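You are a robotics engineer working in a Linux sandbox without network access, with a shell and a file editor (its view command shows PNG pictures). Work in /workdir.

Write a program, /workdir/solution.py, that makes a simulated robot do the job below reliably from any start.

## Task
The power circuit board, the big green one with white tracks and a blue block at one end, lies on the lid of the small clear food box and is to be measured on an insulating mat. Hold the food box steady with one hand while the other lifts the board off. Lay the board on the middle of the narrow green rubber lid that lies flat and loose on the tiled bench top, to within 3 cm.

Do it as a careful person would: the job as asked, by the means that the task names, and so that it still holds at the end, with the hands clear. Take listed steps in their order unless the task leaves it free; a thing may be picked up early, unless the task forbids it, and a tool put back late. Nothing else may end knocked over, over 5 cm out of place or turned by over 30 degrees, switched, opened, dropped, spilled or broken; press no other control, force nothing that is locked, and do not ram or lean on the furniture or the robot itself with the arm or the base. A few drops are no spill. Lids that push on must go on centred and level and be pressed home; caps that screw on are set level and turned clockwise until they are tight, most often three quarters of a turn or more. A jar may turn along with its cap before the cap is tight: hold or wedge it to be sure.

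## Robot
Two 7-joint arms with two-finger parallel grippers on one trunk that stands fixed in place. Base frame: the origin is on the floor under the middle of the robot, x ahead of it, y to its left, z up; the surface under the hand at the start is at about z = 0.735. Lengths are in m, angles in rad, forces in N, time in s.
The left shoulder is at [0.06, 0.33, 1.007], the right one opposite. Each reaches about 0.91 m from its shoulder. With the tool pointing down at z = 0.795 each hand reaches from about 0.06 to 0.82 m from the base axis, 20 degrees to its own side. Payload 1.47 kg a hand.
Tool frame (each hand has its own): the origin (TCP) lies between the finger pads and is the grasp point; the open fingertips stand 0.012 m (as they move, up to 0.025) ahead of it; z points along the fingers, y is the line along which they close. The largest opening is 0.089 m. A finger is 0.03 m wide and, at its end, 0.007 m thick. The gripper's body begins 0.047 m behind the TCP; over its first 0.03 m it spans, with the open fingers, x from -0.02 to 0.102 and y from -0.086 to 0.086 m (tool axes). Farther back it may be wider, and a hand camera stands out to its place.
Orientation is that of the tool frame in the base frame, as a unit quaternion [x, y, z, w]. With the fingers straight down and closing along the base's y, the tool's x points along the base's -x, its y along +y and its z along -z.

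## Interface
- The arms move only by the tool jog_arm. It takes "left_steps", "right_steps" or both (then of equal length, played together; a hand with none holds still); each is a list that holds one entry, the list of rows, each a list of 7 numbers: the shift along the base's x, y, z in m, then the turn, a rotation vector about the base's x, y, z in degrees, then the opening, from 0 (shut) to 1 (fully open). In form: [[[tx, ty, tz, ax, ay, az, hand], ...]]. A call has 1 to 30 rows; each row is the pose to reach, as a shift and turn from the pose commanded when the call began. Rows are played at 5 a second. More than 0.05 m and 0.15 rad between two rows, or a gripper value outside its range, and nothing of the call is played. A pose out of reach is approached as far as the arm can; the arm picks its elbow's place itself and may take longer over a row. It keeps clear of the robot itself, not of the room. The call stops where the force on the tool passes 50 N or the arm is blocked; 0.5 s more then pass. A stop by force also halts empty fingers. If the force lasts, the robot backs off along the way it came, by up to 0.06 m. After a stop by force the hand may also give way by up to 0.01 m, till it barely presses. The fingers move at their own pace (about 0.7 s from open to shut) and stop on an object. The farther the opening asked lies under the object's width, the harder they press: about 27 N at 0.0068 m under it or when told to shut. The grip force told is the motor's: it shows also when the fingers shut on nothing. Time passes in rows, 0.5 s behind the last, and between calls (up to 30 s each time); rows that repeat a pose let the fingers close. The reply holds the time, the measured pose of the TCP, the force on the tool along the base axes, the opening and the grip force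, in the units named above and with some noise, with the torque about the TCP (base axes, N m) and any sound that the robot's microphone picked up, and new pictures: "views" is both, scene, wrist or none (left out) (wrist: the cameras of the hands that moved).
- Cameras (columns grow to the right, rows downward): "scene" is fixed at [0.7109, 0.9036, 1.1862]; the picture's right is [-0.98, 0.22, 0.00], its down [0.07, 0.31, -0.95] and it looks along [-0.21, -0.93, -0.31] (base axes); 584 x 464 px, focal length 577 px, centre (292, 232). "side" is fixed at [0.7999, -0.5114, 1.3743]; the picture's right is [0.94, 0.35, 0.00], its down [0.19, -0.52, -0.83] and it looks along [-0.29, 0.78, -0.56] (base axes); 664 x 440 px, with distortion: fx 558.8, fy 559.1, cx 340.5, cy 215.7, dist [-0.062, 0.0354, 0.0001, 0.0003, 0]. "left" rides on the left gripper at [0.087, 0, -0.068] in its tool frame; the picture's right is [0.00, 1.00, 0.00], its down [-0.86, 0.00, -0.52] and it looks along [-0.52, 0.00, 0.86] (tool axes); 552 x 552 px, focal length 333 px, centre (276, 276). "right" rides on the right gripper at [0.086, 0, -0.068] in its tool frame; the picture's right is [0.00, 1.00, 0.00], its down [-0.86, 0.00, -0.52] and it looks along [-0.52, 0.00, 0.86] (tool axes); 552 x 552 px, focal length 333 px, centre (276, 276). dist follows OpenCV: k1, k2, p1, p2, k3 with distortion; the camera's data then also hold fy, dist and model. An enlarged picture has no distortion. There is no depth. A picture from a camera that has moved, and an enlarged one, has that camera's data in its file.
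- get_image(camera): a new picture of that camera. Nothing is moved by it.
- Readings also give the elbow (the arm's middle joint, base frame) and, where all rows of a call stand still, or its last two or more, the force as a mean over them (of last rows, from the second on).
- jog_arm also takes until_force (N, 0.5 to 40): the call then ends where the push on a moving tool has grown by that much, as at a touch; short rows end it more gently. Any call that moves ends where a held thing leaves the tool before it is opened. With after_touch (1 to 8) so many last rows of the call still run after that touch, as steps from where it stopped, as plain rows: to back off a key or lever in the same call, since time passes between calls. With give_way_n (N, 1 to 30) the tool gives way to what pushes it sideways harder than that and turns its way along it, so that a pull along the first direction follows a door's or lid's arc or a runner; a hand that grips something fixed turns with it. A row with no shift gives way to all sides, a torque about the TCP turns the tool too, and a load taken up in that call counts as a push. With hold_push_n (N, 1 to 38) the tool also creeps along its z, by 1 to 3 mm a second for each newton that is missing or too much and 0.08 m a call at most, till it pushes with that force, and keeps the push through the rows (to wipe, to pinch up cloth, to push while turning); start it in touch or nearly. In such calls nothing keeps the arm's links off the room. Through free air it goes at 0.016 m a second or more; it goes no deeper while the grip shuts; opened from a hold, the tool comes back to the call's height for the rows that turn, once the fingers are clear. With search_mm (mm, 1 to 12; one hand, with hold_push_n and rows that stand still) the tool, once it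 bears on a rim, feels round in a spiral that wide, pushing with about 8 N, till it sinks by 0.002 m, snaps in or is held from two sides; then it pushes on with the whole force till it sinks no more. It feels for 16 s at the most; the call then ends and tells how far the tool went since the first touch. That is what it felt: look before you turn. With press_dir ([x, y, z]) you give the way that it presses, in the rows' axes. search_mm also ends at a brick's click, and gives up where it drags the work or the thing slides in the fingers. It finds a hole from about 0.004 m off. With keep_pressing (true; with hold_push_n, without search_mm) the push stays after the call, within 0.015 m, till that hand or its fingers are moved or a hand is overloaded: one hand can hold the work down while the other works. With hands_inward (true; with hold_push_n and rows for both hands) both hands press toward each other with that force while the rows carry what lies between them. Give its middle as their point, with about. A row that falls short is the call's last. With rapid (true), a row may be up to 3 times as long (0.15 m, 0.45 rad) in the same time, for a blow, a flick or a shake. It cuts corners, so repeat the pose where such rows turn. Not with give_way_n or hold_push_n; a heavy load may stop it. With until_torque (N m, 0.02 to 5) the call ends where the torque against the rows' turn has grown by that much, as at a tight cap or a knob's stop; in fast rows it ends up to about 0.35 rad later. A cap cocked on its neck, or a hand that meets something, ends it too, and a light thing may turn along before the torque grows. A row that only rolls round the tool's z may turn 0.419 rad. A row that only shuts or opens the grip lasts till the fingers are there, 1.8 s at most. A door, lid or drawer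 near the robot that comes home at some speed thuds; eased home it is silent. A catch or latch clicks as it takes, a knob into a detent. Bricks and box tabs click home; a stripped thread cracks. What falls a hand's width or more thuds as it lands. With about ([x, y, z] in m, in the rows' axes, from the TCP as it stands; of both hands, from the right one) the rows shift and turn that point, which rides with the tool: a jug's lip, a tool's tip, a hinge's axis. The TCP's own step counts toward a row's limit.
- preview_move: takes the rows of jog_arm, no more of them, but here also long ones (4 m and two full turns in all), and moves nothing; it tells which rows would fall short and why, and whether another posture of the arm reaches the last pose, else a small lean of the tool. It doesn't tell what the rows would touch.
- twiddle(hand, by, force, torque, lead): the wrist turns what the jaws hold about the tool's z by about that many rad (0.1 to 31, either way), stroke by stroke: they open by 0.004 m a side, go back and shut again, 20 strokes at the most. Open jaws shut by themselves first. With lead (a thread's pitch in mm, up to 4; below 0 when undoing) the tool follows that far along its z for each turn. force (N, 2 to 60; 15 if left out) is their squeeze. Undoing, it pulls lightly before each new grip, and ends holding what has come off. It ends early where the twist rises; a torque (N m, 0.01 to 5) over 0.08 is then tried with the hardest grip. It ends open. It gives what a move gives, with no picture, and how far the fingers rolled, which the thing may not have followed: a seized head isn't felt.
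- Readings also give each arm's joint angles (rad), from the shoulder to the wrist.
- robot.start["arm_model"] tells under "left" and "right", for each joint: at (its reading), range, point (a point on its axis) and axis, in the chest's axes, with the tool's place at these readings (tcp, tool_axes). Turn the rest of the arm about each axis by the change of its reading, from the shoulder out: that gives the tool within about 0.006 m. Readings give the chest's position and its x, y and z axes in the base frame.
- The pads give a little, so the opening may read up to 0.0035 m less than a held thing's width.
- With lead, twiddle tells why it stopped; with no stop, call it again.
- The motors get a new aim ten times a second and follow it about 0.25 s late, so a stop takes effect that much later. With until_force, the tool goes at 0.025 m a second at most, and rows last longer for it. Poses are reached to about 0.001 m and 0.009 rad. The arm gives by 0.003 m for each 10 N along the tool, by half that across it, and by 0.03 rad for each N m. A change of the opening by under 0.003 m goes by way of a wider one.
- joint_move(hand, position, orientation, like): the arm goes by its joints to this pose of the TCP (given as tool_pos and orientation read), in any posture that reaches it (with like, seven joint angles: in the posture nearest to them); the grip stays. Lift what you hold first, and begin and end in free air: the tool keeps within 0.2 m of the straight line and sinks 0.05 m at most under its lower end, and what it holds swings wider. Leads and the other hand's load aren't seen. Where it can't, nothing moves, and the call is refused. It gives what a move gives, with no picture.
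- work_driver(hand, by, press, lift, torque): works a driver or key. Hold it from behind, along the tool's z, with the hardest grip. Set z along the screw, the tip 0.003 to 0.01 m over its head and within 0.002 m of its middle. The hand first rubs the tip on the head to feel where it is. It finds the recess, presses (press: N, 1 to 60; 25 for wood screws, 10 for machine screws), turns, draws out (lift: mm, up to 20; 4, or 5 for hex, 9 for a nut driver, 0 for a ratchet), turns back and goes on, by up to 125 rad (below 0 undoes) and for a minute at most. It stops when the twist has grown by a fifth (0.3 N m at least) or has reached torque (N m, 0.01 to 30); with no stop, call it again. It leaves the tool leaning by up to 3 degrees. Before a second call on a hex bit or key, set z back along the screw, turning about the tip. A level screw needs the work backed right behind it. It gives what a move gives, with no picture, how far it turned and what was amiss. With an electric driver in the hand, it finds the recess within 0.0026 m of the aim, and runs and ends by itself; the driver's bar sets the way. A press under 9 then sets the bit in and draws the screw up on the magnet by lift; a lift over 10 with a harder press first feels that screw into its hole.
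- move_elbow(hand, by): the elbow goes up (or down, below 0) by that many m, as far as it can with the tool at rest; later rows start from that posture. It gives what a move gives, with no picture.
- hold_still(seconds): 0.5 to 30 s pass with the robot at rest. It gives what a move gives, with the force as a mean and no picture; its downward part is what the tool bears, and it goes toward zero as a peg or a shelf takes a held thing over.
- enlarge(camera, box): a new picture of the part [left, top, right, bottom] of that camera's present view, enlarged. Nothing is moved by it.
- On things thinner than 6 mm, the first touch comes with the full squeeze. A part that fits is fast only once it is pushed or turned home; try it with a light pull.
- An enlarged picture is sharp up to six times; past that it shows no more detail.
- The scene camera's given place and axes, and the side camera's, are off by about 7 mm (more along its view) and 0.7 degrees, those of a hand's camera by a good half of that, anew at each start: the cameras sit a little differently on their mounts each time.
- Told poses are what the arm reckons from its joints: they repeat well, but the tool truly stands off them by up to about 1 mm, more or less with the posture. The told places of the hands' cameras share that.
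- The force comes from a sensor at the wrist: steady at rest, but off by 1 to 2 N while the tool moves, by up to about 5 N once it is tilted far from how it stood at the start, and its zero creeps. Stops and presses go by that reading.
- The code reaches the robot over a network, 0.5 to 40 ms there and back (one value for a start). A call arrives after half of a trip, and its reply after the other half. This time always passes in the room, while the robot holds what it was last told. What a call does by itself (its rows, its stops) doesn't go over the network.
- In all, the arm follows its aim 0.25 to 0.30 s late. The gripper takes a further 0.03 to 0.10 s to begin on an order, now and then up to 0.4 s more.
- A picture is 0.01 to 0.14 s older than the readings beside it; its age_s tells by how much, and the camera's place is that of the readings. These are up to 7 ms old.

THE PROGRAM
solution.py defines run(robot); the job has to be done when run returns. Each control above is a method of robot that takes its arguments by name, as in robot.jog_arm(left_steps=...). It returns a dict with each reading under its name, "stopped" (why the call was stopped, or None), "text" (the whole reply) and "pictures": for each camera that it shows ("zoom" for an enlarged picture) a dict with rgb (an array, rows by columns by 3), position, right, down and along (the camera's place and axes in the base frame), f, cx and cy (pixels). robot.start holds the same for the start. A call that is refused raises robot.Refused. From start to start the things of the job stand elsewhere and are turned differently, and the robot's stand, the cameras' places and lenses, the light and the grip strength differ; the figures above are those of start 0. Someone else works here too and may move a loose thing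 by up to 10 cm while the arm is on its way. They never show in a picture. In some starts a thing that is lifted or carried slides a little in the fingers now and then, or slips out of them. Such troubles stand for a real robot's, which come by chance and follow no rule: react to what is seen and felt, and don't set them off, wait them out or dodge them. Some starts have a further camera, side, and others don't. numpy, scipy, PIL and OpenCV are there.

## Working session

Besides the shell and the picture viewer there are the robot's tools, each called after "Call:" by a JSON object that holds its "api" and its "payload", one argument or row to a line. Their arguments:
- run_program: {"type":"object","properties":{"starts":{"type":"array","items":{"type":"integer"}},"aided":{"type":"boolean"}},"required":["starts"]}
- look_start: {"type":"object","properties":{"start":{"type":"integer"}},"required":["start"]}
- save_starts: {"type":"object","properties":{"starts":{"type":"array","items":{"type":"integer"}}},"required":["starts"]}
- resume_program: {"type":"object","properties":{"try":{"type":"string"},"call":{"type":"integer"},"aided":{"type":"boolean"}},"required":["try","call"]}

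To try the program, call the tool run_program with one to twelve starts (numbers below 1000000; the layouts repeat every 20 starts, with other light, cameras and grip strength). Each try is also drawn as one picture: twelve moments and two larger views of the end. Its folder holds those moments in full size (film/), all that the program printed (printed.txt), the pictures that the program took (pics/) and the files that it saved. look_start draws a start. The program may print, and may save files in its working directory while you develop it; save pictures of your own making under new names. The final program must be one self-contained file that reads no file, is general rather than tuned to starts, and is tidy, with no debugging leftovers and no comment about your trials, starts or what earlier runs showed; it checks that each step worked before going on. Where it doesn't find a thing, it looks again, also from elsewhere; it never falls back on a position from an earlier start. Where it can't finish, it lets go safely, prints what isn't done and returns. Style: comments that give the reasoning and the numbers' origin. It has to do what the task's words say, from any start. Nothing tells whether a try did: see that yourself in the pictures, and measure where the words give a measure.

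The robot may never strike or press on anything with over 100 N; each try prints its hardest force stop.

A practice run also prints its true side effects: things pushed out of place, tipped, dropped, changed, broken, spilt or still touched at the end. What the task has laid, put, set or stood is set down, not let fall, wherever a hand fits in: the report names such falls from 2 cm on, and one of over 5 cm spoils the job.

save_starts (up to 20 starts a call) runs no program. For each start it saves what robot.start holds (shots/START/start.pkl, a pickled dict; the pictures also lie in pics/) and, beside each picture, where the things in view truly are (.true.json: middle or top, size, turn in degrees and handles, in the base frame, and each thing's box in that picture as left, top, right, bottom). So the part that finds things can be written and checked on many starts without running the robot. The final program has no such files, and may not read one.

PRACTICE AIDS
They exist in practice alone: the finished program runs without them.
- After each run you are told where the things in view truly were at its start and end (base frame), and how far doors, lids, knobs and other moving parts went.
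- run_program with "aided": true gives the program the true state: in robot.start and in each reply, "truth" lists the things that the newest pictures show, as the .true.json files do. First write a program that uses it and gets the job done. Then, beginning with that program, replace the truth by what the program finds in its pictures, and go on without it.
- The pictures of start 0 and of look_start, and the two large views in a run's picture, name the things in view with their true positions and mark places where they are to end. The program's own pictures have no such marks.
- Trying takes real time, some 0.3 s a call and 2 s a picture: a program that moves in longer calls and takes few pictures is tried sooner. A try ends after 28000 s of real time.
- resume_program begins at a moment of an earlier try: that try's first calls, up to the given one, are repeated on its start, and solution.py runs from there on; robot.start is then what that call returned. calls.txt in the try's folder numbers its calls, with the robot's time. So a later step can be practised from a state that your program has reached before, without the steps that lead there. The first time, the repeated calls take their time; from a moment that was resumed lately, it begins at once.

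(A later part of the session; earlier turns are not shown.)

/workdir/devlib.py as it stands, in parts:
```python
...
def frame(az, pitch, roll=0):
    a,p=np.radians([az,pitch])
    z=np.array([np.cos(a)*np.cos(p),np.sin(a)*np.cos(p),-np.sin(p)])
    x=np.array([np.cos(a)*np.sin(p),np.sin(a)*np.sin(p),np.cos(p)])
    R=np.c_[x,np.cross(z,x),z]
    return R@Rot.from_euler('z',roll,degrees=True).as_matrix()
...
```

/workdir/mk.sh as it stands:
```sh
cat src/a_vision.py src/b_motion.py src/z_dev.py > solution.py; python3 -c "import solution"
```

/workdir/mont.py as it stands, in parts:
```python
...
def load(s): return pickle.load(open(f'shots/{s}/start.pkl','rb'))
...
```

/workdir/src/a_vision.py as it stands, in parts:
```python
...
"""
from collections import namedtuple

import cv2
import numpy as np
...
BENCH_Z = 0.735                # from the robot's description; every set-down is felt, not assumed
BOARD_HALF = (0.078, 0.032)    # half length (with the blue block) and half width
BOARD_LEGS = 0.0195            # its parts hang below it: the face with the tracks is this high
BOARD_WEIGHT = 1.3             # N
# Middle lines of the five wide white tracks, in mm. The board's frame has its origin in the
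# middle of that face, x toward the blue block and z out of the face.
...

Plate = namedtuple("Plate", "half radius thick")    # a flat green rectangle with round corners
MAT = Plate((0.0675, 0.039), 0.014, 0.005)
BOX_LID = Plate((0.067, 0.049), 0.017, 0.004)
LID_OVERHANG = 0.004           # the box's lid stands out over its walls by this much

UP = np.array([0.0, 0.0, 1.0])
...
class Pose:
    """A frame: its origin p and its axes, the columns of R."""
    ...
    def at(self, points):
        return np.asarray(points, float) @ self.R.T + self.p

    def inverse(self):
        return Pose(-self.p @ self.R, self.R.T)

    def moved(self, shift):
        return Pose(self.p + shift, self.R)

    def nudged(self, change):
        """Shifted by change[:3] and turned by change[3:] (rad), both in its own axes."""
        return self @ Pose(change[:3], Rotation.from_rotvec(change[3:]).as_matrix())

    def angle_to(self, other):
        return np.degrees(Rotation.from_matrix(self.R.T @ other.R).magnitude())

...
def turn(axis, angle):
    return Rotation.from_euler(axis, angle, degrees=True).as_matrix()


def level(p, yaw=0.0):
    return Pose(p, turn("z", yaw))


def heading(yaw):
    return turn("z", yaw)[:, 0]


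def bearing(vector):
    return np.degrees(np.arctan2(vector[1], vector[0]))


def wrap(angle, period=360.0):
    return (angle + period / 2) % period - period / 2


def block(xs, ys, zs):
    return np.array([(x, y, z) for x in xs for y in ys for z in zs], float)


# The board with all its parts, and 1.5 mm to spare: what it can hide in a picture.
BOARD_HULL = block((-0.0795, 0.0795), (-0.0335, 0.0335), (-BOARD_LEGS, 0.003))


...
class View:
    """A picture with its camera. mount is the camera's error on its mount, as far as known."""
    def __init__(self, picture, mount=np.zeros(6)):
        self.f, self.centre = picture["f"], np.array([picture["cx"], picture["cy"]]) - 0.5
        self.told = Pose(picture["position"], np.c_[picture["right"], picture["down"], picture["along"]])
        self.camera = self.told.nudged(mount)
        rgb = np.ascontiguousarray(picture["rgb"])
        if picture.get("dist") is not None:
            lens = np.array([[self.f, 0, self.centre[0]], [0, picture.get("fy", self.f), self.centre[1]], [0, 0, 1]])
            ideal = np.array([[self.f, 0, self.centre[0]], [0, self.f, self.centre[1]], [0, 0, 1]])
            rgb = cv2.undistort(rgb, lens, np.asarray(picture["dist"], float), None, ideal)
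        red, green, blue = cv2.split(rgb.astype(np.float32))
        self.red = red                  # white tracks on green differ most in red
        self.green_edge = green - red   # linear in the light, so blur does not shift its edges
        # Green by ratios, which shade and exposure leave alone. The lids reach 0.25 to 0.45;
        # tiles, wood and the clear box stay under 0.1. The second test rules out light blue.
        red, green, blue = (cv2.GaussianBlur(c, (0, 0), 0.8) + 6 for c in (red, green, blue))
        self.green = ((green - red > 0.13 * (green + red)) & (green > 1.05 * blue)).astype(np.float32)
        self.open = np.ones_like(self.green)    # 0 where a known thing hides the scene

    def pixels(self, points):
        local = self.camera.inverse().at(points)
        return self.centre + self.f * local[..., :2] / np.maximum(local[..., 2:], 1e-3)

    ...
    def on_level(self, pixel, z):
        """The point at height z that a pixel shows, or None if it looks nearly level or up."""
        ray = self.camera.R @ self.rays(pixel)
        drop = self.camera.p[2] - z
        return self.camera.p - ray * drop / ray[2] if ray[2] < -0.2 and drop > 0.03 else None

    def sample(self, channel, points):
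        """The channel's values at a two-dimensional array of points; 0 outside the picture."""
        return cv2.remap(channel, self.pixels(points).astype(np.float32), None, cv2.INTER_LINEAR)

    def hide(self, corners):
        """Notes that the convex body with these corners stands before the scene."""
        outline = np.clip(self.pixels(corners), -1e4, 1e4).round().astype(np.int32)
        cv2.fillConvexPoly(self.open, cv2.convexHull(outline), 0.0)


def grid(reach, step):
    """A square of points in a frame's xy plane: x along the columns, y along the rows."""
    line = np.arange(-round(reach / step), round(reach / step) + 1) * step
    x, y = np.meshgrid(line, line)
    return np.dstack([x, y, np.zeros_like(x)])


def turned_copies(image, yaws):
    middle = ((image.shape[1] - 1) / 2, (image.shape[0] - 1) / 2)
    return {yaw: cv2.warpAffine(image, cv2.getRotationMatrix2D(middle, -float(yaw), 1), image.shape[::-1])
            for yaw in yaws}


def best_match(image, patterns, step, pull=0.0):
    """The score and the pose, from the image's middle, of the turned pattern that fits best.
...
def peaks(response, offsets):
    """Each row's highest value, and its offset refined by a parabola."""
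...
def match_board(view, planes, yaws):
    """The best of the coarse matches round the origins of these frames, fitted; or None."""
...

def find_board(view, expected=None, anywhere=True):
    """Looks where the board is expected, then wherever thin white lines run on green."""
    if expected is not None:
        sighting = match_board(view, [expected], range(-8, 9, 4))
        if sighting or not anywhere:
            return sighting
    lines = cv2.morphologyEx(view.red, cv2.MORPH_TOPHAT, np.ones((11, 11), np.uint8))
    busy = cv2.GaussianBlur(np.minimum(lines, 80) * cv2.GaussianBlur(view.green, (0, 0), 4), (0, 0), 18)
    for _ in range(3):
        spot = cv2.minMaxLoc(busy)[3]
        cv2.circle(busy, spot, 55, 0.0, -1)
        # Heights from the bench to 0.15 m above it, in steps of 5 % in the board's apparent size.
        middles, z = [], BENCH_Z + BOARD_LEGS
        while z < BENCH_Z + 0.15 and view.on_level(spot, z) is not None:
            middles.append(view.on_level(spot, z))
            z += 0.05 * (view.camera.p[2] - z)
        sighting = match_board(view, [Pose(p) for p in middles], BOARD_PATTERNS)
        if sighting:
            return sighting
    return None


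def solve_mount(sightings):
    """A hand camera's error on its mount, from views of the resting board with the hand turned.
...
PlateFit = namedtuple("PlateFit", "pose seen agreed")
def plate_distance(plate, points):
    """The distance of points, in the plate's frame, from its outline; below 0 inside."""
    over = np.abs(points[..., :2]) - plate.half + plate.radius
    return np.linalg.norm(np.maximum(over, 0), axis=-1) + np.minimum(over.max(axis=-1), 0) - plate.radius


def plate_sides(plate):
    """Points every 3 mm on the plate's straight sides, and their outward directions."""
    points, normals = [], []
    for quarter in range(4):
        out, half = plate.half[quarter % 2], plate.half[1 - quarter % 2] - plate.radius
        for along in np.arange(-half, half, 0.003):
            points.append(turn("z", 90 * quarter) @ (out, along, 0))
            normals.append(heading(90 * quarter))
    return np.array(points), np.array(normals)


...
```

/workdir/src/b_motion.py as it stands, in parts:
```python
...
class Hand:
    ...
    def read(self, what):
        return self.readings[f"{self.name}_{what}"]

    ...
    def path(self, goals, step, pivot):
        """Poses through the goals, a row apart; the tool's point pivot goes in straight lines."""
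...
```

```bash
cd /workdir; cp -r src src_old1; python3 - <<'E'
s=open('src/a_vision.py').read()

s=s.replace('''Plate = namedtuple("Plate", "half radius thick")    # a flat green rectangle with round corners
MAT = Plate((0.0675, 0.039), 0.014, 0.005)
BOX_LID = Plate((0.067, 0.049), 0.017, 0.004)
''','''# A flat green rectangle with round corners. green is the least greenness (see View) that counts
# as part of it. Glare pales the mat to 0.1, while the tiles round it stay under 0.02; the box's
# lid has to be told from the clear box under it, which it tints up to 0.1.
Plate = namedtuple("Plate", "half radius thick green")
MAT = Plate((0.0675, 0.039), 0.014, 0.005, 0.05)
BOX_LID = Plate((0.067, 0.049), 0.017, 0.004, 0.13)
''')

s=s.replace('''# The board with all its parts, and 1.5 mm to spare: what it can hide in a picture.
BOARD_HULL = block((-0.0795, 0.0795), (-0.0335, 0.0335), (-BOARD_LEGS, 0.003))
''','''def apart(a, b):
    """The level distance between two frames."""
    return np.linalg.norm((a.p - b.p)[:2])


# The board with all its parts, and 1.5 mm to spare: what it can hide in a picture.
BOARD_HULL = block((-0.0795, 0.0795), (-0.0335, 0.0335), (-BOARD_LEGS, 0.003))
# The box with its lid, from the lid's top face down, and 5 mm to spare.
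BOX_HULL = block((-0.072, 0.072), (-0.054, 0.054), (-0.038, 0.005))
''')

s=s.replace('''        # Green by ratios, which shade and exposure leave alone. The lids reach 0.25 to 0.45;
        # tiles, wood and the clear box stay under 0.1. The second test rules out light blue.
        red, green, blue = (cv2.GaussianBlur(c, (0, 0), 0.8) + 6 for c in (red, green, blue))
        self.green = ((green - red > 0.13 * (green + red)) & (green > 1.05 * blue)).astype(np.float32)
        self.open = np.ones_like(self.green)    # 0 where a known thing hides the scene
''','''        # Greenness is a ratio, which shade and exposure leave alone; what is as blue has none.
        red, green, blue = (cv2.GaussianBlur(c, (0, 0), 0.8) + 6 for c in (red, green, blue))
        self.greenness = (green - red) / (green + red) * (green > 1.07 * blue)
        self.open = np.ones_like(red)   # 0 where a known thing hides the scene

    def green(self, least):
        return (self.greenness > least).astype(np.float32)
''')
s=s.replace('''        outline = np.clip(self.pixels(corners), -1e4, 1e4).round().astype(np.int32)
        cv2.fillConvexPoly(self.open, cv2.convexHull(outline), 0.0)
''','''        if self.camera.inverse().at(corners)[:, 2].max() > 0.02:
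            outline = np.clip(self.pixels(corners), -1e4, 1e4).round().astype(np.int32)
            cv2.fillConvexPoly(self.open, cv2.convexHull(outline), 0.0)
''')
s=s.replace('''def find_board(view, expected=None, anywhere=True):
    """Looks where the board is expected, then wherever thin white lines run on green."""
    if expected is not None:
        sighting = match_board(view, [expected], range(-8, 9, 4))
        if sighting or not anywhere:
            return sighting
    lines = cv2.morphologyEx(view.red, cv2.MORPH_TOPHAT, np.ones((11, 11), np.uint8))
    busy = cv2.GaussianBlur(np.minimum(lines, 80) * cv2.GaussianBlur(view.green, (0, 0), 4), (0, 0), 18)
''','''def follow_board(view, expected):
    """The board at or near one of these poses, or None."""
    return match_board(view, expected, range(-8, 9, 4))


def find_board(view):
    """The board at any of the places where thin white lines run on green, or None."""
    lines = cv2.morphologyEx(view.red, cv2.MORPH_TOPHAT, np.ones((11, 11), np.uint8))
    busy = cv2.GaussianBlur(np.minimum(lines, 80) * cv2.GaussianBlur(view.green(0.13), (0, 0), 4), (0, 0), 18)
''')
i=s.index('def plate_sides(plate):')
s=s[:i]+'''def plate_outline(plate):
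    """Points about 3 mm apart on the plate's outline, and their outward directions."""
    points, normals = [], []
    for quarter in range(4):
        out, half = plate.half[quarter % 2], plate.half[1 - quarter % 2] - plate.radius
        side = [((out, along, 0), heading(0)) for along in np.arange(-half, half, 0.003)]
        corner = [((out - plate.radius, half, 0) + plate.radius * heading(a), heading(a)) for a in range(0, 90, 13)]
        for point, normal in side + corner:
            points.append(turn("z", 90 * quarter) @ point)
            normals.append(turn("z", 90 * quarter) @ normal)
    return np.array(points), np.array(normals)


def plate_edges(view, plate, pose, reach):
    """For each outline point: is it in view, does the green end within reach, and how far out?"""
    points, normals = plate_outline(plate)
    # Where a side faces the camera, the green ends at that side's lower edge.
    facing = np.sum((view.camera.p - pose.at(points)) * (normals @ pose.R.T), axis=1) > 0
    rim = points - np.outer(facing, plate.thick * UP)
    offsets = np.arange(-reach, reach + 1e-6, 0.00025)
    lines = pose.at(rim[:, None] + offsets[:, None] * normals[:, None])
    green = view.sample(view.green(plate.green), lines)
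    seen = view.sample(view.open, lines)[:, len(offsets) // 3:].min(axis=1) > 0.99
    profiles = cv2.GaussianBlur(view.sample(view.green_edge, lines), (0, 0), sigmaX=2, sigmaY=0.1)
    return seen, seen & (green[:, 0] > 0.5) & (green[:, -1] < 0.5), peaks(-np.gradient(profiles, axis=1), offsets)[1]


def fit_plate(views, plate, around, reach):
    """Fits the plate's top face, level at the height of around and within reach of it.

    seen is the share of its outline that is in some view, agreed the share of that which really
    has green inside and none outside.
    """
    step = 0.002
    pattern = (plate_distance(plate, grid(0.086, step)) < 0).astype(np.float32)
    # Green speaks for the plate, other colours against it, and what is hidden says nothing.
    evidence = sum(view.sample((2 * view.green(plate.green) - 1) * view.open, around + grid(0.086 + reach, step))
                   for view in views)
    # The pull, 2 pixels' worth for each step, decides where hidden sides leave the place open.
    _, offset = best_match(evidence, turned_copies(pattern, range(0, 180, 3)), step, pull=2 / step)
    pose = offset.moved(around)

    points, normals = plate_outline(plate)
    levers = np.c_[normals[:, :2], np.cross(points, normals)[:, 2]]
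    for reach in (0.006, 0.004):
        seen, good, found = map(np.array, zip(*(plate_edges(view, plate, pose, reach) for view in views)))
        if good.sum() < 8:
            break
        # The faint pull toward no change settles a direction in which no side is in view.
        x = least_squares(lambda x: np.r_[(levers @ x - found)[good], 0.3 * x * (1, 1, 0.06)] * 1000, np.zeros(3),
                          loss="soft_l1", f_scale=0.5).x
        pose = pose.nudged([x[0], x[1], 0, 0, 0, x[2]])
    seen, good = seen.any(axis=0), good.any(axis=0)
    return PlateFit(pose, seen.mean(), good.sum() / max(seen.sum(), 1))


def find_mat(views, last):
    """The green patch on the bench that has the mat's outline, or None. last is its last pose.

    The farther from there a patch lies, the more of its outline has to show: one long side where
    the board may be covering it, half within the 10 cm that someone may shift it, else nearly all.
    """
    places = [last.p] if last else []
    for view in views:
        _, _, stats, middles = cv2.connectedComponentsWithStats((view.green(MAT.green) * view.open).astype(np.uint8))
        largest = 1 + np.argsort(-stats[1:, cv2.CC_STAT_AREA])[:6]
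        places += [view.on_level(middles[index], BENCH_Z + MAT.thick)
                   for index in largest if stats[index, cv2.CC_STAT_AREA] > 200]
    for place in places:
        if place is not None:
            fit = fit_plate(views, MAT, place, 0.045)
            shift = apart(fit.pose, last) if last else np.inf
            if fit.agreed > 0.85 and fit.seen > (0.2 if shift < 0.02 else 0.45 if shift < 0.13 else 0.85):
                return fit.pose
    return None
'''
open('src/a_vision.py','w').write(s)
E
cat > t4.py <<'E'
import sys,pickle,json,glob,time; sys.path.insert(0,'src')
from a_vision import *
for s in range(40):
    st=pickle.load(open(f'shots/{s}/start.pkl','rb'))
    T={t['name']:t for f in glob.glob(f'shots/{s}/pics/*.true.json') for t in json.load(open(f))['things']}
    line=f'{s:2d}'; t=T['spare green lid']
    for cam in ['right','left','scene','side']:
        if cam not in st['pictures']: line+=' | none'; continue
        p=st['pictures'][cam]; v=View(p); t1=time.time(); m=find_mat([v],None); t2=time.time()
        f=fit_plate([v],MAT,np.array(t['centre'])+[0,0,.003],0.045)
        line+=' |'+('%3.0f%4.0f%3.0f'%(*(1000*(m.p-t['centre'])[:2]),wrap(m.yaw-t['yaw'],180)) if m else ' '*10)+' %.2f %.2f'%(f.seen,f.agreed)
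    print(line,'%.2f'%(t2-t1))
E
python3 t4.py
```

```text
 0 |  0   1  0 1.00 1.00 |           0.46 1.00 |           1.00 0.76 | -2   3 -0 1.00 1.00 0.20
 1 |           0.55 1.00 | -1  -3 -1 1.00 1.00 |-10   9 -0 1.00 0.93 |  5  -2  0 1.00 0.96 0.20
 2 |           0.84 1.00 | -2   1 -0 1.00 1.00 |           1.00 0.61 |-11   4  1 1.00 1.00 0.21
 3 |           0.52 1.00 | -3   4  0 1.00 1.00 |           1.00 0.77 | -6  -3 -0 1.00 1.00 0.14
 4 |           0.34 0.91 |  3  -2 -0 1.00 1.00 |           1.00 0.46 |  2  -3 -0 1.00 1.00 0.21
 5 |  3  -6  0 0.97 1.00 |  1   3  0 1.00 1.00 |           1.00 0.69 | -1  -9  1 1.00 0.99 0.22
 6 |  3  -2 -1 0.92 1.00 |  1  -3 -0 1.00 1.00 |  4   9 -2 1.00 0.92 | -0  14 -0 1.00 0.99 0.21
 7 |           0.28 1.00 | -3  -3 -1 1.00 1.00 |           1.00 0.99 |-12   1 -0 1.00 0.99 0.21
 8 |           0.54 1.00 | -1  -3  1 0.90 1.00 |-18 -29  1 1.00 0.93 | -3   1  0 1.00 1.00 0.21
 9 | -2   1  1 0.88 1.00 |  4  -3  1 1.00 1.00 |           1.00 0.69 | -0   3  0 1.00 1.00 0.21
10 |           0.25 1.00 | -1   4 -0 1.00 1.00 | -2  28 -3 1.00 0.85 | -5   8 -0 1.00 0.99 0.22
11 |           0.78 1.00 | -7  -8  0 1.00 0.99 | -6 -26 -0 1.00 0.99 |  2   0  1 1.00 1.00 0.15
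12 |  0  -2  1 1.00 1.00 | -2  -2  0 1.00 1.00 |           1.00 0.69 |  4   2  0 1.00 0.99 0.21
13 |           0.30 1.00 |  7  -1  0 1.00 1.00 |           1.00 0.71 | -2   6 -0 1.00 1.00 0.21
14 |           0.49 1.00 | -6  -1 -0 1.00 1.00 |           1.00 0.75 | -1  -2 -0 1.00 0.99 0.21
15 |           0.60 1.00 | -2  -1  1 0.93 1.00 |           1.00 0.54 |  3   3  0 1.00 0.87 0.27
16 |           0.81 1.00 | -7  -1 -0 1.00 1.00 |           1.00 0.72 |  6   0 -0 1.00 0.99 0.45
17 |           0.68 1.00 | -3  -0  1 1.00 1.00 |           1.00 0.78 | -1  -3  0 1.00 1.00 0.21
18 |           0.00 0.00 |           0.75 1.00 |           1.00 0.93 | -1   6 -0 1.00 0.85 0.35
19 |           0.28 1.00 |  3   2  0 0.94 1.00 | -8  -6  2 1.00 1.00 |  5   6  1 1.00 0.98 0.14
20 | -6   1 -0 1.00 1.00 |  2  -4 -0 1.00 1.00 | 17  11 -1 1.00 0.93 | 13   5 -2 1.00 0.96 0.27
21 |           0.40 0.89 | -7  -5 -0 1.00 1.00 |           1.00 0.70 |           1.00 0.83 0.41
22 |           0.75 0.92 |  0   1 -0 1.00 1.00 | -7   2 -2 1.00 0.94 | -1  17  1 1.00 0.95 0.22
23 |           0.19 0.80 |  2   9  0 1.00 1.00 |           1.00 0.90 |           1.00 0.82 0.41
24 |           0.48 1.00 |           0.66 1.00 |           1.00 0.64 |  0 -10 -0 1.00 0.91 0.14
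25 |           0.36 0.92 |  4  -1  0 1.00 1.00 |           1.00 0.78 | -1   2  0 1.00 1.00 0.20
26 | -1   0 -0 1.00 1.00 |  1  -1 -1 1.00 1.00 |           1.00 0.40 | -3   3 -1 1.00 0.86 0.21
27 |           0.00 0.00 |  3  -5 -0 1.00 1.00 |           1.00 0.42 | -2   2  0 1.00 0.94 0.28
28 |           0.61 1.00 |           0.48 0.98 | -8 -31  0 1.00 0.94 |  9  -9  0 1.00 1.00 0.27
29 |           0.74 1.00 |  5   1  1 1.00 1.00 |           1.00 0.69 | 12   7  1 1.00 1.00 0.14
30 |           0.00 0.00 |  0  -0 -0 0.85 1.00 | -1  -5 -0 1.00 0.97 |  3  17 -0 1.00 0.99 0.14
31 | -3  -2  0 1.00 1.00 |  3  -1  0 1.00 1.00 |           1.00 0.64 |  4  -1  0 1.00 1.00 0.20
32 |           0.57 1.00 | -2  -0  1 1.00 1.00 | 11 -10  1 1.00 0.99 |  8   8  0 1.00 0.86 0.33
33 |           0.30 1.00 |  2   0 -0 1.00 1.00 |           1.00 0.76 |  7 -15  0 1.00 1.00 0.21
34 |           0.34 1.00 |           0.72 1.00 |           1.00 0.83 | -5  -6 -0 1.00 1.00 0.21
35 |  1   2  0 1.00 1.00 |  2  -5  0 1.00 1.00 |           1.00 0.78 | -7   3  0 1.00 1.00 0.21
36 |           0.50 1.00 |  4   3  0 1.00 1.00 |           1.00 0.49 | -1  -2  0 1.00 1.00 0.13
37 |           0.59 1.00 | -3   2  2 1.00 1.00 | -0   9  0 1.00 0.87 | -2  14 -0 1.00 0.99 0.20
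38 |           0.49 1.00 | -4  -2 -0 0.93 1.00 |           1.00 0.63 | -3   2 -0 1.00 0.99 0.20
39 |           0.28 1.00 |           0.00 0.00 |           1.00 0.84 | -1  -1  1 1.00 0.97 0.20
```

```bash
cd /workdir; cat > src/b_motion.py <<'E'


# ---------------------------------------------------------------------------------------------
# The hands
# ---------------------------------------------------------------------------------------------
OPEN = 0.0888                  # the largest opening
FINGER_HALF = 0.015            # half a finger's width
FREE_AIR = BENCH_Z + 0.185     # 5 cm, which a move by the joints may sink, above the bench's tools
# The gripper without its fingers, in tool axes: linkage, motor with wrist, and camera.
GRIPPER_HULLS = (block((-0.022, 0.022), (-0.075, 0.075), (-0.09, -0.03)),
                 block((-0.045, 0.045), (-0.055, 0.055), (-0.30, -0.07)),
                 block((0.04, 0.11), (-0.045, 0.045), (-0.10, -0.05)))


class Unfinished(Exception):
    """A step did not work and cannot be made good."""


class Dropped(Exception):
    """The board is no longer between the fingers."""


def aim(yaw, pitch, roll=0.0):
    """Tool axes: fingers toward yaw and pitch below level, the camera on top until it is rolled."""
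    return turn("z", yaw) @ turn("y", 90 + pitch) @ turn("z", 180 + roll)


def facing(point, distance, yaw, pitch, roll=0.0):
    """A tool pose that points at the point; its camera then sees it clear above the fingers."""
    R = aim(yaw, pitch, roll)
    return Pose(point - distance * R[:, 2], R)


def tip_lead(opening):
    """How far the fingertips stand ahead of the TCP: they swing on 55 mm links, 12 to 25 mm."""
    return np.sqrt(0.055 ** 2 - (opening / 2 - 0.009) ** 2) - 0.030


def finger_hulls(opening):
    """The two fingers in tool axes, with 3 mm to spare."""
    inner, width = opening / 2 - 0.003, (-FINGER_HALF - 0.003, FINGER_HALF + 0.003)
    return [np.r_[block(width, (side * inner, side * (inner + 0.016)), (tip_lead(opening) + 0.003,)),
                  block(width, (side * inner, side * (inner + 0.04)), (-0.04,))] for side in (-1, 1)]


class Hand:
    """One arm with its gripper and camera. readings is shared and holds the newest reply."""

    def __init__(self, robot, name, readings):
        self.robot, self.name, self.readings = robot, name, readings
        self.side = 1 if name == "left" else -1
        self.shoulder = robot.start["chest position"] + np.array(robot.start["arm_model"][name]["point"][0])
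        self.opening = OPEN
        self.mount = np.zeros(6)

    def read(self, what):
        return self.readings[f"{self.name}_{what}"]

    @property
    def pose(self):
        return Pose(self.read("tool_pos"), Rotation.from_quat(self.read("orientation")).as_matrix())

    def rows(self, poses):
        start = self.pose
        rows = [[*(pose.p - start.p).tolist(), *Rotation.from_matrix(pose.R @ start.R.T).as_rotvec(degrees=True).tolist(),
                 min(1.0, self.opening / OPEN)] for pose in poses]
        return {f"{self.name}_steps": [rows]}

    def path(self, goals, step, pivot):
        """Poses through the goals, a row apart; the tool's point pivot goes in straight lines."""
        poses, start = [], self.pose
        for goal in goals:
            spin = Rotation.from_matrix(goal.R @ start.R.T).as_rotvec()
            shift = goal.at(pivot) - start.at(pivot)
            # The TCP's step is at most the pivot's plus its swing; a row may turn 0.15 rad.
            length = np.linalg.norm(shift) + np.linalg.norm(spin) * np.linalg.norm(pivot)
            count = max(1, int(np.ceil(max(length / step, np.linalg.norm(spin) / 0.13))))
            for share in np.arange(1, count + 1) / count:
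                R = Rotation.from_rotvec(share * spin).as_matrix() @ start.R
                poses.append(Pose(start.at(pivot) + share * shift - R @ pivot, R))
            start = goal
        return poses

    def move(self, *goals, step=0.04, opening=None, rest=0, pivot=np.zeros(3), **options):
        """Moves through the goals, or stays if there is none. Returns whether it was stopped."""
        if opening is not None:
            self.opening = opening
        poses = self.path(goals or [self.pose], step, pivot)
        poses += poses[-1:] * rest
        for first in range(0, len(poses), 30):
            if not self.is_at(poses[first], 0.049, 8.5):    # over a row away: the last call fell short
                return True
            self.readings.update(self.robot.jog_arm(**self.rows(poses[first:first + 30]), **options))
            if self.readings["stopped"]:
                return True
        return False

    def reaches(self, *goals, pivot=np.zeros(3)):
        """Whether the arm, clear of the rest of the robot, can follow the way through the goals."""
        poses = self.path(goals, 0.12, pivot)
        keep = np.unique(np.linspace(0, len(poses) - 1, 30).round().astype(int))
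        try:
            return "every row is in reach" in self.robot.preview_move(**self.rows(poses[k] for k in keep))["text"]
        except self.robot.Refused:
            return False

    def is_at(self, pose, distance=0.006, angle=3):
        return np.linalg.norm(self.pose.p - pose.p) < distance and self.pose.angle_to(pose) < angle

    def travel(self, pose):
        """A long move: straight up into free air, across by the joints if allowed, straight down."""
        start, end = (p.moved(max(0.0, FREE_AIR - p.p[2]) * UP) for p in (self.pose, pose))
        if not self.is_at(pose):
            if not self.is_at(start):
                self.move(start)
            try:
                self.readings.update(self.robot.joint_move(
                    hand=self.name, position=end.p.tolist(), orientation=Rotation.from_matrix(end.R).as_quat().tolist()))
            except self.robot.Refused:
                self.move(end)
            if self.is_at(end) and not self.is_at(pose):
                self.move(pose)
        return self.is_at(pose)

    def withdraw(self, opening):
        """Opens, then draws the fingers out along themselves, slowly over their first 3 cm."""
        self.move(opening=opening, rest=1)
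        self.move(*(self.pose.moved(-back * self.pose.R[:, 2]) for back in (0.01, 0.03, 0.14)), step=0.03)

    def park(self, yaw=90):
        """Waits high on its own side, with the camera turned by yaw toward the bench's middle."""
        self.travel(Pose(self.shoulder + (0.36, 0.13 * self.side, 0.11), aim(-self.side * yaw, 40)))

    def hulls(self):
        return [self.pose.at(hull) for hull in (*finger_hulls(self.read("grip_width")), *GRIPPER_HULLS)]

    def look(self):
        """A new picture from the hand's camera, with its own gripper marked as hiding things."""
        view = View(self.robot.get_image(camera=self.name)["pictures"][self.name], self.mount)
        for finger in self.hulls()[:2]:
            view.hide(finger)
        view.open[int(0.92 * len(view.open)):] = 0    # the gripper's body
        return view


# ---------------------------------------------------------------------------------------------
# The job
# ---------------------------------------------------------------------------------------------
LIFT = 0.03                    # clears the box even if the board sags by 10 degrees in the fingers
CARRY_Z = BENCH_Z + 0.065 + BOARD_LEGS    # its parts then clear the shelf, clips and plugs by 1 cm
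NEAR_BOX = 0.2                 # from farther off the board cannot swing against the box or its shelf
GRIP_OPENING = 2 * BOARD_HALF[1] + 0.018    # 9 mm of play a side; more would crowd the other hand
GRIP_BITE = 0.013              # of the fingertips below the face; leads under them stay untouched
HOLD_PITCH = 42                # the holding fingers lie across the box's top edge at this slope
HOLD_OPENING = 0.029           # puts the lower fingertip 2 mm outside the wall when the upper ...
HOLD_INSET = 0.0175            # ... is this far inside the corner, where its push cannot tip the box
HOLD_PUSH = 6                  # N, several times the board's weight of 1.3 N
CENTRED = 0.018                # of the 3 cm allowed; the rest is kept for errors of measurement


def grip_pose(end, pitch, front):
    """The tool across the board's width, in the board's frame. It comes from one end (0 or 180),
    and the fingertips reach to front, counted from the board's middle the way that they point."""
    R = aim(0, pitch)
    lead = tip_lead(2 * BOARD_HALF[1])
    x = front - lead * R[0, 2] - FINGER_HALF * R[0, 0]
    z = -GRIP_BITE - lead * R[2, 2] + FINGER_HALF * R[2, 0]
    return level((0, 0, 0), end) @ Pose((x, 0, z), R)


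class Job:
    def __init__(self, robot):
        self.robot = robot
        readings = dict(robot.start)
        self.left, self.right = self.hands = [Hand(robot, name, readings) for name in ("left", "right")]
        # The middles of the top faces of the board, the box's lid and the mat, as last seen.
        self.board = self.box = self.mat = None
        self.held_at = None         # the left upper fingertip's place, while it is on the box
        self.worker = self.right    # the hand that handles the board
        self.in_hand = None         # the board's pose in that hand, while it is gripped
        self.lifted = False         # whether the board has been off the box

    def other(self, hand):
        return self.left if hand is self.right else self.right

    def free_hands(self):
        return [hand for hand in self.hands
                if not (hand is self.worker and self.in_hand or hand is self.left and self.held_at is not None)]

    def make_room_for(self, hand):
        if self.other(hand) in self.free_hands():
            self.other(hand).park()

    # ----- looking -----

    def vantage_points(self):
        """Yields the hands as they stand, then each free hand after every move to a new view."""
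        yield self.hands
        for yaw in (90, 50, 130, 10):
            for hand in self.free_hands():
                hand.park(yaw)
                yield [hand]

    def views_of_bench(self):
        for hands in self.vantage_points():
            yield from (hand.look() for hand in hands)
            for camera in ("side", "scene"):
                if hands is self.hands and camera in self.robot.start["pictures"]:
                    yield View(self.robot.get_image(camera=camera)["pictures"][camera])

    def search_board(self):
        sighting = next(filter(None, map(find_board, self.views_of_bench())), None)
        if not sighting:
            raise Unfinished("the board was not found")
        self.board = sighting.pose

    def see_board(self, hand):
        """Looks at the board from where the hand is. Returns the sighting, if any."""
        view = hand.look()
        sighting = follow_board(view, [self.board]) or find_board(view)
        if sighting:
            self.board = sighting.pose
        return sighting

    def board_stays(self, hand, tolerance):
        """Whether the board is seen, and still lies where it did."""
        before = self.board
        return bool(self.see_board(hand)) and np.linalg.norm(self.board.p - before.p) < tolerance

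    def inspect_board(self):
        """Measures the resting board's pose from near: from 0.32 m a track is 3 pixels wide."""
        hand = self.worker
        for swing in (0, 25, -25, 0):
            sighting = self.see_board(hand)
            if sighting and np.linalg.norm(sighting.view.camera.p - self.board.p) < 0.32:
                return sighting
            if not sighting:
                self.search_board()
            hand = min(self.free_hands(), key=lambda hand: np.linalg.norm(self.board.p - hand.shoulder))
            self.make_room_for(hand)
            hand.travel(facing(self.board.p, 0.19, bearing(self.board.p - hand.shoulder) + swing, 55))
        raise Unfinished("the board could not be seen from near")

    def look_past_board(self, hand):
        view = hand.look()
        for hull in (self.board.at(BOARD_HULL), *self.other(hand).hulls()):
            view.hide(hull)
        return view

    def see_mat(self, hands):
        views = [self.look_past_board(hand) for hand in hands]
        if self.box:
            for view in views:
                view.hide(self.box.at(BOX_HULL))
        mat = find_mat(views, self.mat)
        self.note("mat", mat)
        self.mat = mat or self.mat
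        return mat is not None

    def search_mat(self):
        if not any(map(self.see_mat, self.vantage_points())):
            raise Unfinished("the rubber lid was not found")

    def calibrate(self, hand):
        """Finds how the hand's camera sits on its mount; its 4 mm are too much for the box's edge.

        The views turn the hand about all three axes and keep to its own side of the board.
        """
        self.make_room_for(hand)
        for _ in range(3):
            sightings = []
            for swing, pitch, roll in ((40, 35, 0), (0, 54, -50), (10, 36, 50), (20, 50, 0)):
                yaw = bearing(self.board.p - hand.shoulder) - hand.side * swing
                pose = facing(self.board.p, 0.19, yaw, pitch, roll)
                hand.move(pose) if sightings else hand.travel(pose)
                sightings.append(self.see_board(hand))
            sightings = [sighting for sighting in sightings if sighting]
            if len(sightings) >= 3:
                mount, board, miss = solve_mount(sightings)
                self.note("mount", hand.name, len(sightings), (mount * 1000).round(1), miss * 1000, board)
                # The arm's own errors leave up to 2 mm; more means that the board was moved.
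                if miss < 0.003:
                    hand.mount, self.board = mount, board
                    return
            self.search_board()
        raise Unfinished("the board was not seen well enough to measure its place")

    # ----- holding the box -----

    def survey_box(self):
        """Measures the box's lid, with the right hand, where it shows round the board."""
        hand = self.right
        for swing in (20, 0, 40, None):
            if self.see_board(hand):
                # Until it has been lifted, the board lies flat on the lid and tells its height.
                around = self.box.p if self.lifted else self.board.at((0, 0, -BOARD_LEGS))
                fit = fit_plate([self.look_past_board(hand)], BOX_LID, around, 0.07)
                self.note("box", fit.pose, fit.seen, fit.agreed)
                if fit.seen > 0.3 and fit.agreed > 0.8:
                    self.box = fit.pose
                    return
            if swing is not None:
                self.make_room_for(hand)
                hand.travel(facing(self.board.p, 0.19, bearing(self.board.p - hand.shoulder) + swing, 50))
        raise Unfinished("the food box was not found under the board")

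    def board_is_on_box(self):
        """Whether some of the board's underside lies on the box's lid or leans on its edge."""
        if not self.lifted:
            return True
        underside = block(np.linspace(-1, 1, 15) * BOARD_HALF[0], np.linspace(-1, 1, 7) * BOARD_HALF[1], (-BOARD_LEGS,))
        points = self.box.inverse().at(self.board.at(underside))
        return bool(np.any((plate_distance(BOX_LID, points) < 0.004) & (points[:, 2] > -0.015)))

    def plan_hold(self):
        """The upper fingertip's place on the lid, at the corner that the board leaves most free,
        and the yaw of that corner's diagonal. The left arm can come from 5 to 100 degrees left."""
        walls = np.array(BOX_LID.half) - LID_OVERHANG
        choices = []
        for signs in ((1, 1), (1, -1), (-1, 1), (-1, -1)):
            yaw = bearing(self.box.R @ (-signs[0], -signs[1], 0))
            # 3 mm along the edge, away from the other hand; the finger is 30 mm wide.
            tip = self.box.at((*(walls * signs), 0)) + HOLD_INSET * heading(yaw) + 0.003 * heading(yaw + 90)
            if -100 < yaw < -5:
                choices.append((tip, yaw))
        return max(choices, key=lambda choice: abs(self.board.inverse().at(choice[0])[1]))

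    def hold_box(self):
        """Pinches a corner of the box, one finger on the lid and one on the wall below it.

        The box is wider than the jaws open, and a level pinch would squeeze its corner out. This
        way the hand also presses the box onto the bench. Returns whether it holds.
        """
        hand = self.left
        self.survey_box()
        tip, yaw = self.plan_hold()
        R = aim(yaw, HOLD_PITCH, -90)    # the camera points away from the other hand
        upper = R[:, 1] * np.sign(R[2, 1])
        on_lid = Pose(tip - tip_lead(HOLD_OPENING) * R[:, 2] - HOLD_OPENING / 2 * upper, R)

        # The right hand's camera watches that nobody moves the box meanwhile.
        hand.move(opening=HOLD_OPENING)
        if not (hand.travel(on_lid.moved(0.09 * UP - 0.06 * heading(yaw))) and self.board_stays(self.right, 0.003)):
            return False
        self.held_at = tip
        if hand.move(on_lid.moved(0.008 * UP - 0.02 * heading(yaw)), step=0.03) or not self.board_stays(self.right, 0.003):
            return False
        hand.move(on_lid.moved(0.005 * UP), step=0.006)
        touched = hand.move(on_lid.moved(-0.007 * UP), step=0.002, until_force=3)
        self.note("touch", touched, (hand.pose.p - on_lid.p) * 1000)
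        if not touched:
            return False
        press = dict(rest=5, hold_push_n=HOLD_PUSH, press_dir=[0, 0, -1], keep_pressing=True)
        hand.move(**press)
        # Closing in steps of 4 mm keeps the pinch near 10 N, which the push can balance.
        for opening in (0.019, 0.015, 0.011):
            hand.move(opening=opening, rest=2)
            if self.box_is_pinched():
                break
        hand.move(**press)
        self.note("held", hand.opening, hand.read("grip_width"), hand.read("gripper_force"), hand.read("ft_force"))
        return self.box_is_pinched()

    def box_is_pinched(self):
        # With only the upper finger bearing, the motor tells about half of the push.
        return self.left.read("gripper_force") > 4.5 and self.left.read("grip_width") > self.left.opening + 0.001

    def let_go_of_box(self):
        if self.held_at is not None:
            # Easing the push as the fingers open keeps the upper one from dragging the lid.
            self.left.move(self.left.pose.moved(0.002 * UP), opening=HOLD_OPENING + 0.003)
            self.left.withdraw(HOLD_OPENING + 0.003)
            self.held_at = None

    # ----- taking the board -----

    def grip_front(self, end, attempt):
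        """How far along the board the fingers go: 12 mm short of the holding finger, with at least
        35 mm to grip; else to its middle, and elsewhere when something was in the way there."""
        if self.held_at is None:
            return (0.02, -0.02, 0.05)[attempt % 3]
        hold = (self.board @ level((0, 0, 0), end)).inverse().at(self.held_at)
        return np.clip(hold[0] - FINGER_HALF - 0.012, 0.035 - BOARD_HALF[0], 0.02)

    def grips(self, attempt):
        """Hands and grips that suit the board as it lies, the handiest first."""
        choices = []
        for hand, end, pitch in product(self.free_hands(), (0, 180), (84, 72, 60, 52, 45, 38)):
            grip = grip_pose(end, pitch, self.grip_front(end, attempt))
            tool = self.board @ grip
            slope = np.degrees(np.arcsin(-tool.R[2, 2]))
            swing = abs(wrap(self.board.yaw + end - bearing(self.board.p - hand.shoulder)))
            stretch = max(np.linalg.norm(thing.p - hand.shoulder) for thing in (self.board, self.mat))
            fingers = self.box.inverse().at(tool.at(np.concatenate(finger_hulls(GRIP_OPENING))))
            # Under 35 degrees the wrist would come down among the things on the bench.
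            if slope > 35 and not np.any((plate_distance(BOX_LID, fingers) < 0) & (fingers[:, 2] < -0.003)):
                # 60 degrees leave the wrist most play, both here and for turning the board later.
                choices.append((stretch + 0.002 * (swing + abs(slope - 60) + abs(pitch - 60)), hand, grip))
        return [choice[1:] for choice in sorted(choices, key=lambda choice: choice[0])]

    def grip_board(self, attempt):
        """Closes in on the board, looking again on the way, and grips it. Returns whether it did."""
        for hand, grip in self.grips(attempt):
            goal = self.board @ grip
            before = goal.moved(0.04 * UP - 0.06 * goal.R[:, 2])
            self.make_room_for(hand)
            # The last pose is that of the lift, with 1 cm in reserve at full stretch.
            if hand.reaches(before, goal, goal.moved(LIFT * UP + 0.01 * heading(goal.yaw))):
                break
        else:
            raise Unfinished("the board lies where no hand can grip it")
        self.note("grip", hand.name, goal.yaw, np.degrees(np.arcsin(-goal.R[2, 2])), np.degrees(np.arcsin(-grip.R[2, 2])), grip.p * 1000)
        self.worker = hand
        hand.move(opening=GRIP_OPENING)
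        if not hand.travel(before):
            return False
        for back in (0.05, 0.022):
            if not self.board_stays(hand, 0.012):
                return False
            goal = self.board @ grip
            hand.move(goal.moved(-back * goal.R[:, 2]), step=0.03)
        hand.move(goal, step=0.005, until_force=6)
        self.note("at grip", hand.readings["stopped"], (hand.pose.p - goal.p) * 1000)
        if hand.is_at(goal):
            hand.move(opening=0.0, rest=2)
            self.note("gripped", hand.read("grip_width"), hand.read("gripper_force"))
            if self.has_board():
                self.in_hand = hand.pose.inverse() @ self.board
                return True
        self.let_go_of_board()
        return False

    def has_board(self):
        return abs(self.worker.read("grip_width") - 2 * BOARD_HALF[1]) < 0.006 and self.worker.read("gripper_force") > 8

    def let_go_of_board(self):
        self.in_hand = None
        self.worker.withdraw(GRIP_OPENING)

    def tool_for(self, board):
        return board @ self.in_hand.inverse()

    def carry(self, *places, **options):
        """Takes the board through these places, and sees whether and how it is still held."""
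        hand = self.worker
        stopped = hand.move(*map(self.tool_for, places), pivot=self.in_hand.p, **options)
        self.board = hand.pose @ self.in_hand
        if not self.has_board():
            raise Dropped
        # When it slides, it mostly swings about the line between the pads.
        swung = [hand.pose @ Pose(R=turn("y", angle)) @ self.in_hand for angle in (0, -12, 12, -24, 24)]
        sighting = follow_board(hand.look(), swung)
        self.note("carry", stopped, hand.read("grip_width"), hand.read("ft_force"), sighting and (self.board.inverse().at(sighting.pose.p) * 1000).round(1), sighting and self.board.angle_to(sighting.pose))
        if sighting:
            self.board, self.in_hand = sighting.pose, hand.pose.inverse() @ sighting.pose
        return stopped

    def lift_board(self):
        """Lifts the gripped board, levels it, and takes it out from near the box."""
        start, self.lifted = self.board, True
        way_out = NEAR_BOX - apart(start, self.box)
        # Levelling lowers a tilted board's high end, so its middle rises above that end.
        z = max(start.at(block(*np.outer(BOARD_HALF, (-1, 1)), (0,)))[:, 2].max() + LIFT, CARRY_Z)
        if way_out > 0:
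            z = max(z, self.box.p[2] + BOARD_LEGS + LIFT)
        self.carry(start.moved(0.6 * LIFT * UP), level((*start.p[:2], z), start.yaw), step=0.01)
        if way_out > 0:
            # Along its own length the board passes the holding finger at an even distance.
            way = bearing(self.mat.p - start.p) if self.held_at is None else self.worker.pose.yaw + 180
            out = level((*start.p[:2], z), start.yaw).moved(way_out * heading(way))
            self.carry(out, out.moved((CARRY_Z - z) * UP))

    def take_board(self, attempt):
        """Lifts the board from wherever it lies; off the box only while that is held."""
        self.inspect_board()
        self.note("board", self.board)
        if not self.board_is_on_box():
            self.let_go_of_box()
        elif self.held_at is None and not self.hold_box():
            self.let_go_of_box()
            return False
        if not self.grip_board(attempt):
            return False
        self.lift_board()
        self.let_go_of_box()
        return True

    # ----- laying the board down -----

    def plan_laying(self):
        """Where the board is to lie: along the mat and on its middle, or as near that as the arm
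        reaches, for another grip to finish."""
        hand = self.worker
        outward = bearing(self.mat.p - hand.shoulder)
        hand_yaw = wrap(hand.pose.yaw - self.board.yaw)
        along = outward + wrap(self.mat.yaw + hand_yaw - outward, 180)
        easier = np.sign(outward - along)
        choices = [(along, 0), (along + 180 * easier, 0)]
        choices += [(along + easier * off, 0) for off in (10, 25, 45, 70)]
        choices += [(outward, short) for short in (0.05, 0.1, 0.17)]
        for yaw, short in choices:
            place = level(self.mat.p + BOARD_LEGS * UP - short * heading(outward), yaw - hand_yaw)
            way = place.moved((CARRY_Z - place.p[2]) * UP), place.moved(-0.005 * UP)
            if hand.reaches(*map(self.tool_for, way), pivot=self.in_hand.p):
                self.note("laying", along, yaw, short)
                return place
        raise Unfinished("the rubber lid is out of reach")

    def lay_board(self):
        """Brings the board over the mat and sets it down; starts anew if the mat is moved."""
        self.make_room_for(self.worker)
        self.see_mat(self.hands)
        for _ in range(5):
            mat, place = self.mat, self.plan_laying()
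            for z in (CARRY_Z, place.p[2] + 0.015):
                self.carry(place.moved((z - place.p[2]) * UP), step=0.035)
                self.see_mat(self.hands)
                # Two looks at a mat that lies still differ by up to 6 mm and 4 degrees.
                if apart(self.mat, mat) > 0.008 or abs(wrap(self.mat.yaw - mat.yaw, 180)) > 8:
                    self.carry(level((*self.board.p[:2], CARRY_Z), self.board.yaw))
                    break
            else:
                self.set_down(place)
                return
        raise Unfinished("the rubber lid did not stay in its place")

    def set_down(self, place):
        """Lowers the board until it is felt to rest, and only then lets go."""
        if self.board.tilt > 1.5 or apart(self.board, place) > 0.003:    # it has slid in the fingers
            self.carry(level((*place.p[:2], self.board.p[2]), place.yaw), step=0.01)
        touched = self.carry(place.moved(-0.012 * UP), step=0.002, until_force=3)
        self.note("down", touched, self.board)
        self.let_go_of_board()

    def board_lies_well(self):
        """Looks at board and mat together. The mat is hardly wider, so it shows only from aside."""
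        hand = self.worker
        self.inspect_board()
        across = heading(self.board.yaw + 90)
        across *= np.sign(across @ (hand.shoulder - self.board.p))
        for pose in [hand.pose.moved(0.11 * side * across + 0.03 * UP) for side in (1, -1)]:
            if hand.reaches(pose):
                hand.move(pose)
                if self.see_board(hand) and self.see_mat([hand]):
                    break
        else:
            self.search_mat()
        self.note("check", self.board, apart(self.board, self.mat) * 1000, wrap(self.board.yaw - self.mat.yaw, 180))
        # Turned by more than 20 degrees, the board's ends would stand beside the mat.
        return (apart(self.board, self.mat) < CENTRED and self.board.tilt < 6
                and abs(wrap(self.board.yaw - self.mat.yaw, 180)) < 20)

    # ----- the whole -----

    def work(self):
        self.search_board()
        self.calibrate(self.left)
        self.left.park()
        self.search_mat()
        self.calibrate(self.right)
        misses = 0
        for _ in range(10):
            try:
                if not self.take_board(misses):
                    misses += 1
                    continue
                self.lay_board()
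                if self.board_lies_well():
                    return
            except Dropped:
                self.note("DROPPED", self.board)
                print("The board slipped out of the fingers; it is picked up again.")
                self.let_go_of_board()
        raise Unfinished("the board does not lie on the middle of the rubber lid")

    def let_go(self):
        """Leaves both hands empty: a board that is still gripped is set down where it is."""
        if self.in_hand:
            try:
                self.set_down(level((*self.board.p[:2], BENCH_Z + BOARD_LEGS), self.board.yaw))
            except Dropped:
                self.let_go_of_board()
        self.let_go_of_box()

    def note(self, *a): pass  # self.note(


def run(robot):
    job = Job(robot)
    try:
        job.work()
        print("Done: the board lies on the middle of the rubber lid.")
    except (Unfinished, robot.Refused) as reason:
        job.let_go()
        print(f"Not done: {reason}. The board has still to be laid on the middle of the rubber lid.")
E
python3 - <<'E'
s=open('/workdir/src/a_vision.py').read()
s=s.replace("from collections import namedtuple\n","from collections import namedtuple\nfrom itertools import product\n")
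s=s.replace("BOARD_WEIGHT = 1.3             # N\n","")
s=s.replace("np.array([(x, y, z) for x in xs for y in ys for z in zs], float)","np.array(list(product(xs, ys, zs)), float)")
open('/workdir/src/a_vision.py','w').write(s)
E
sh mk.sh
```

```text
(no output)
```

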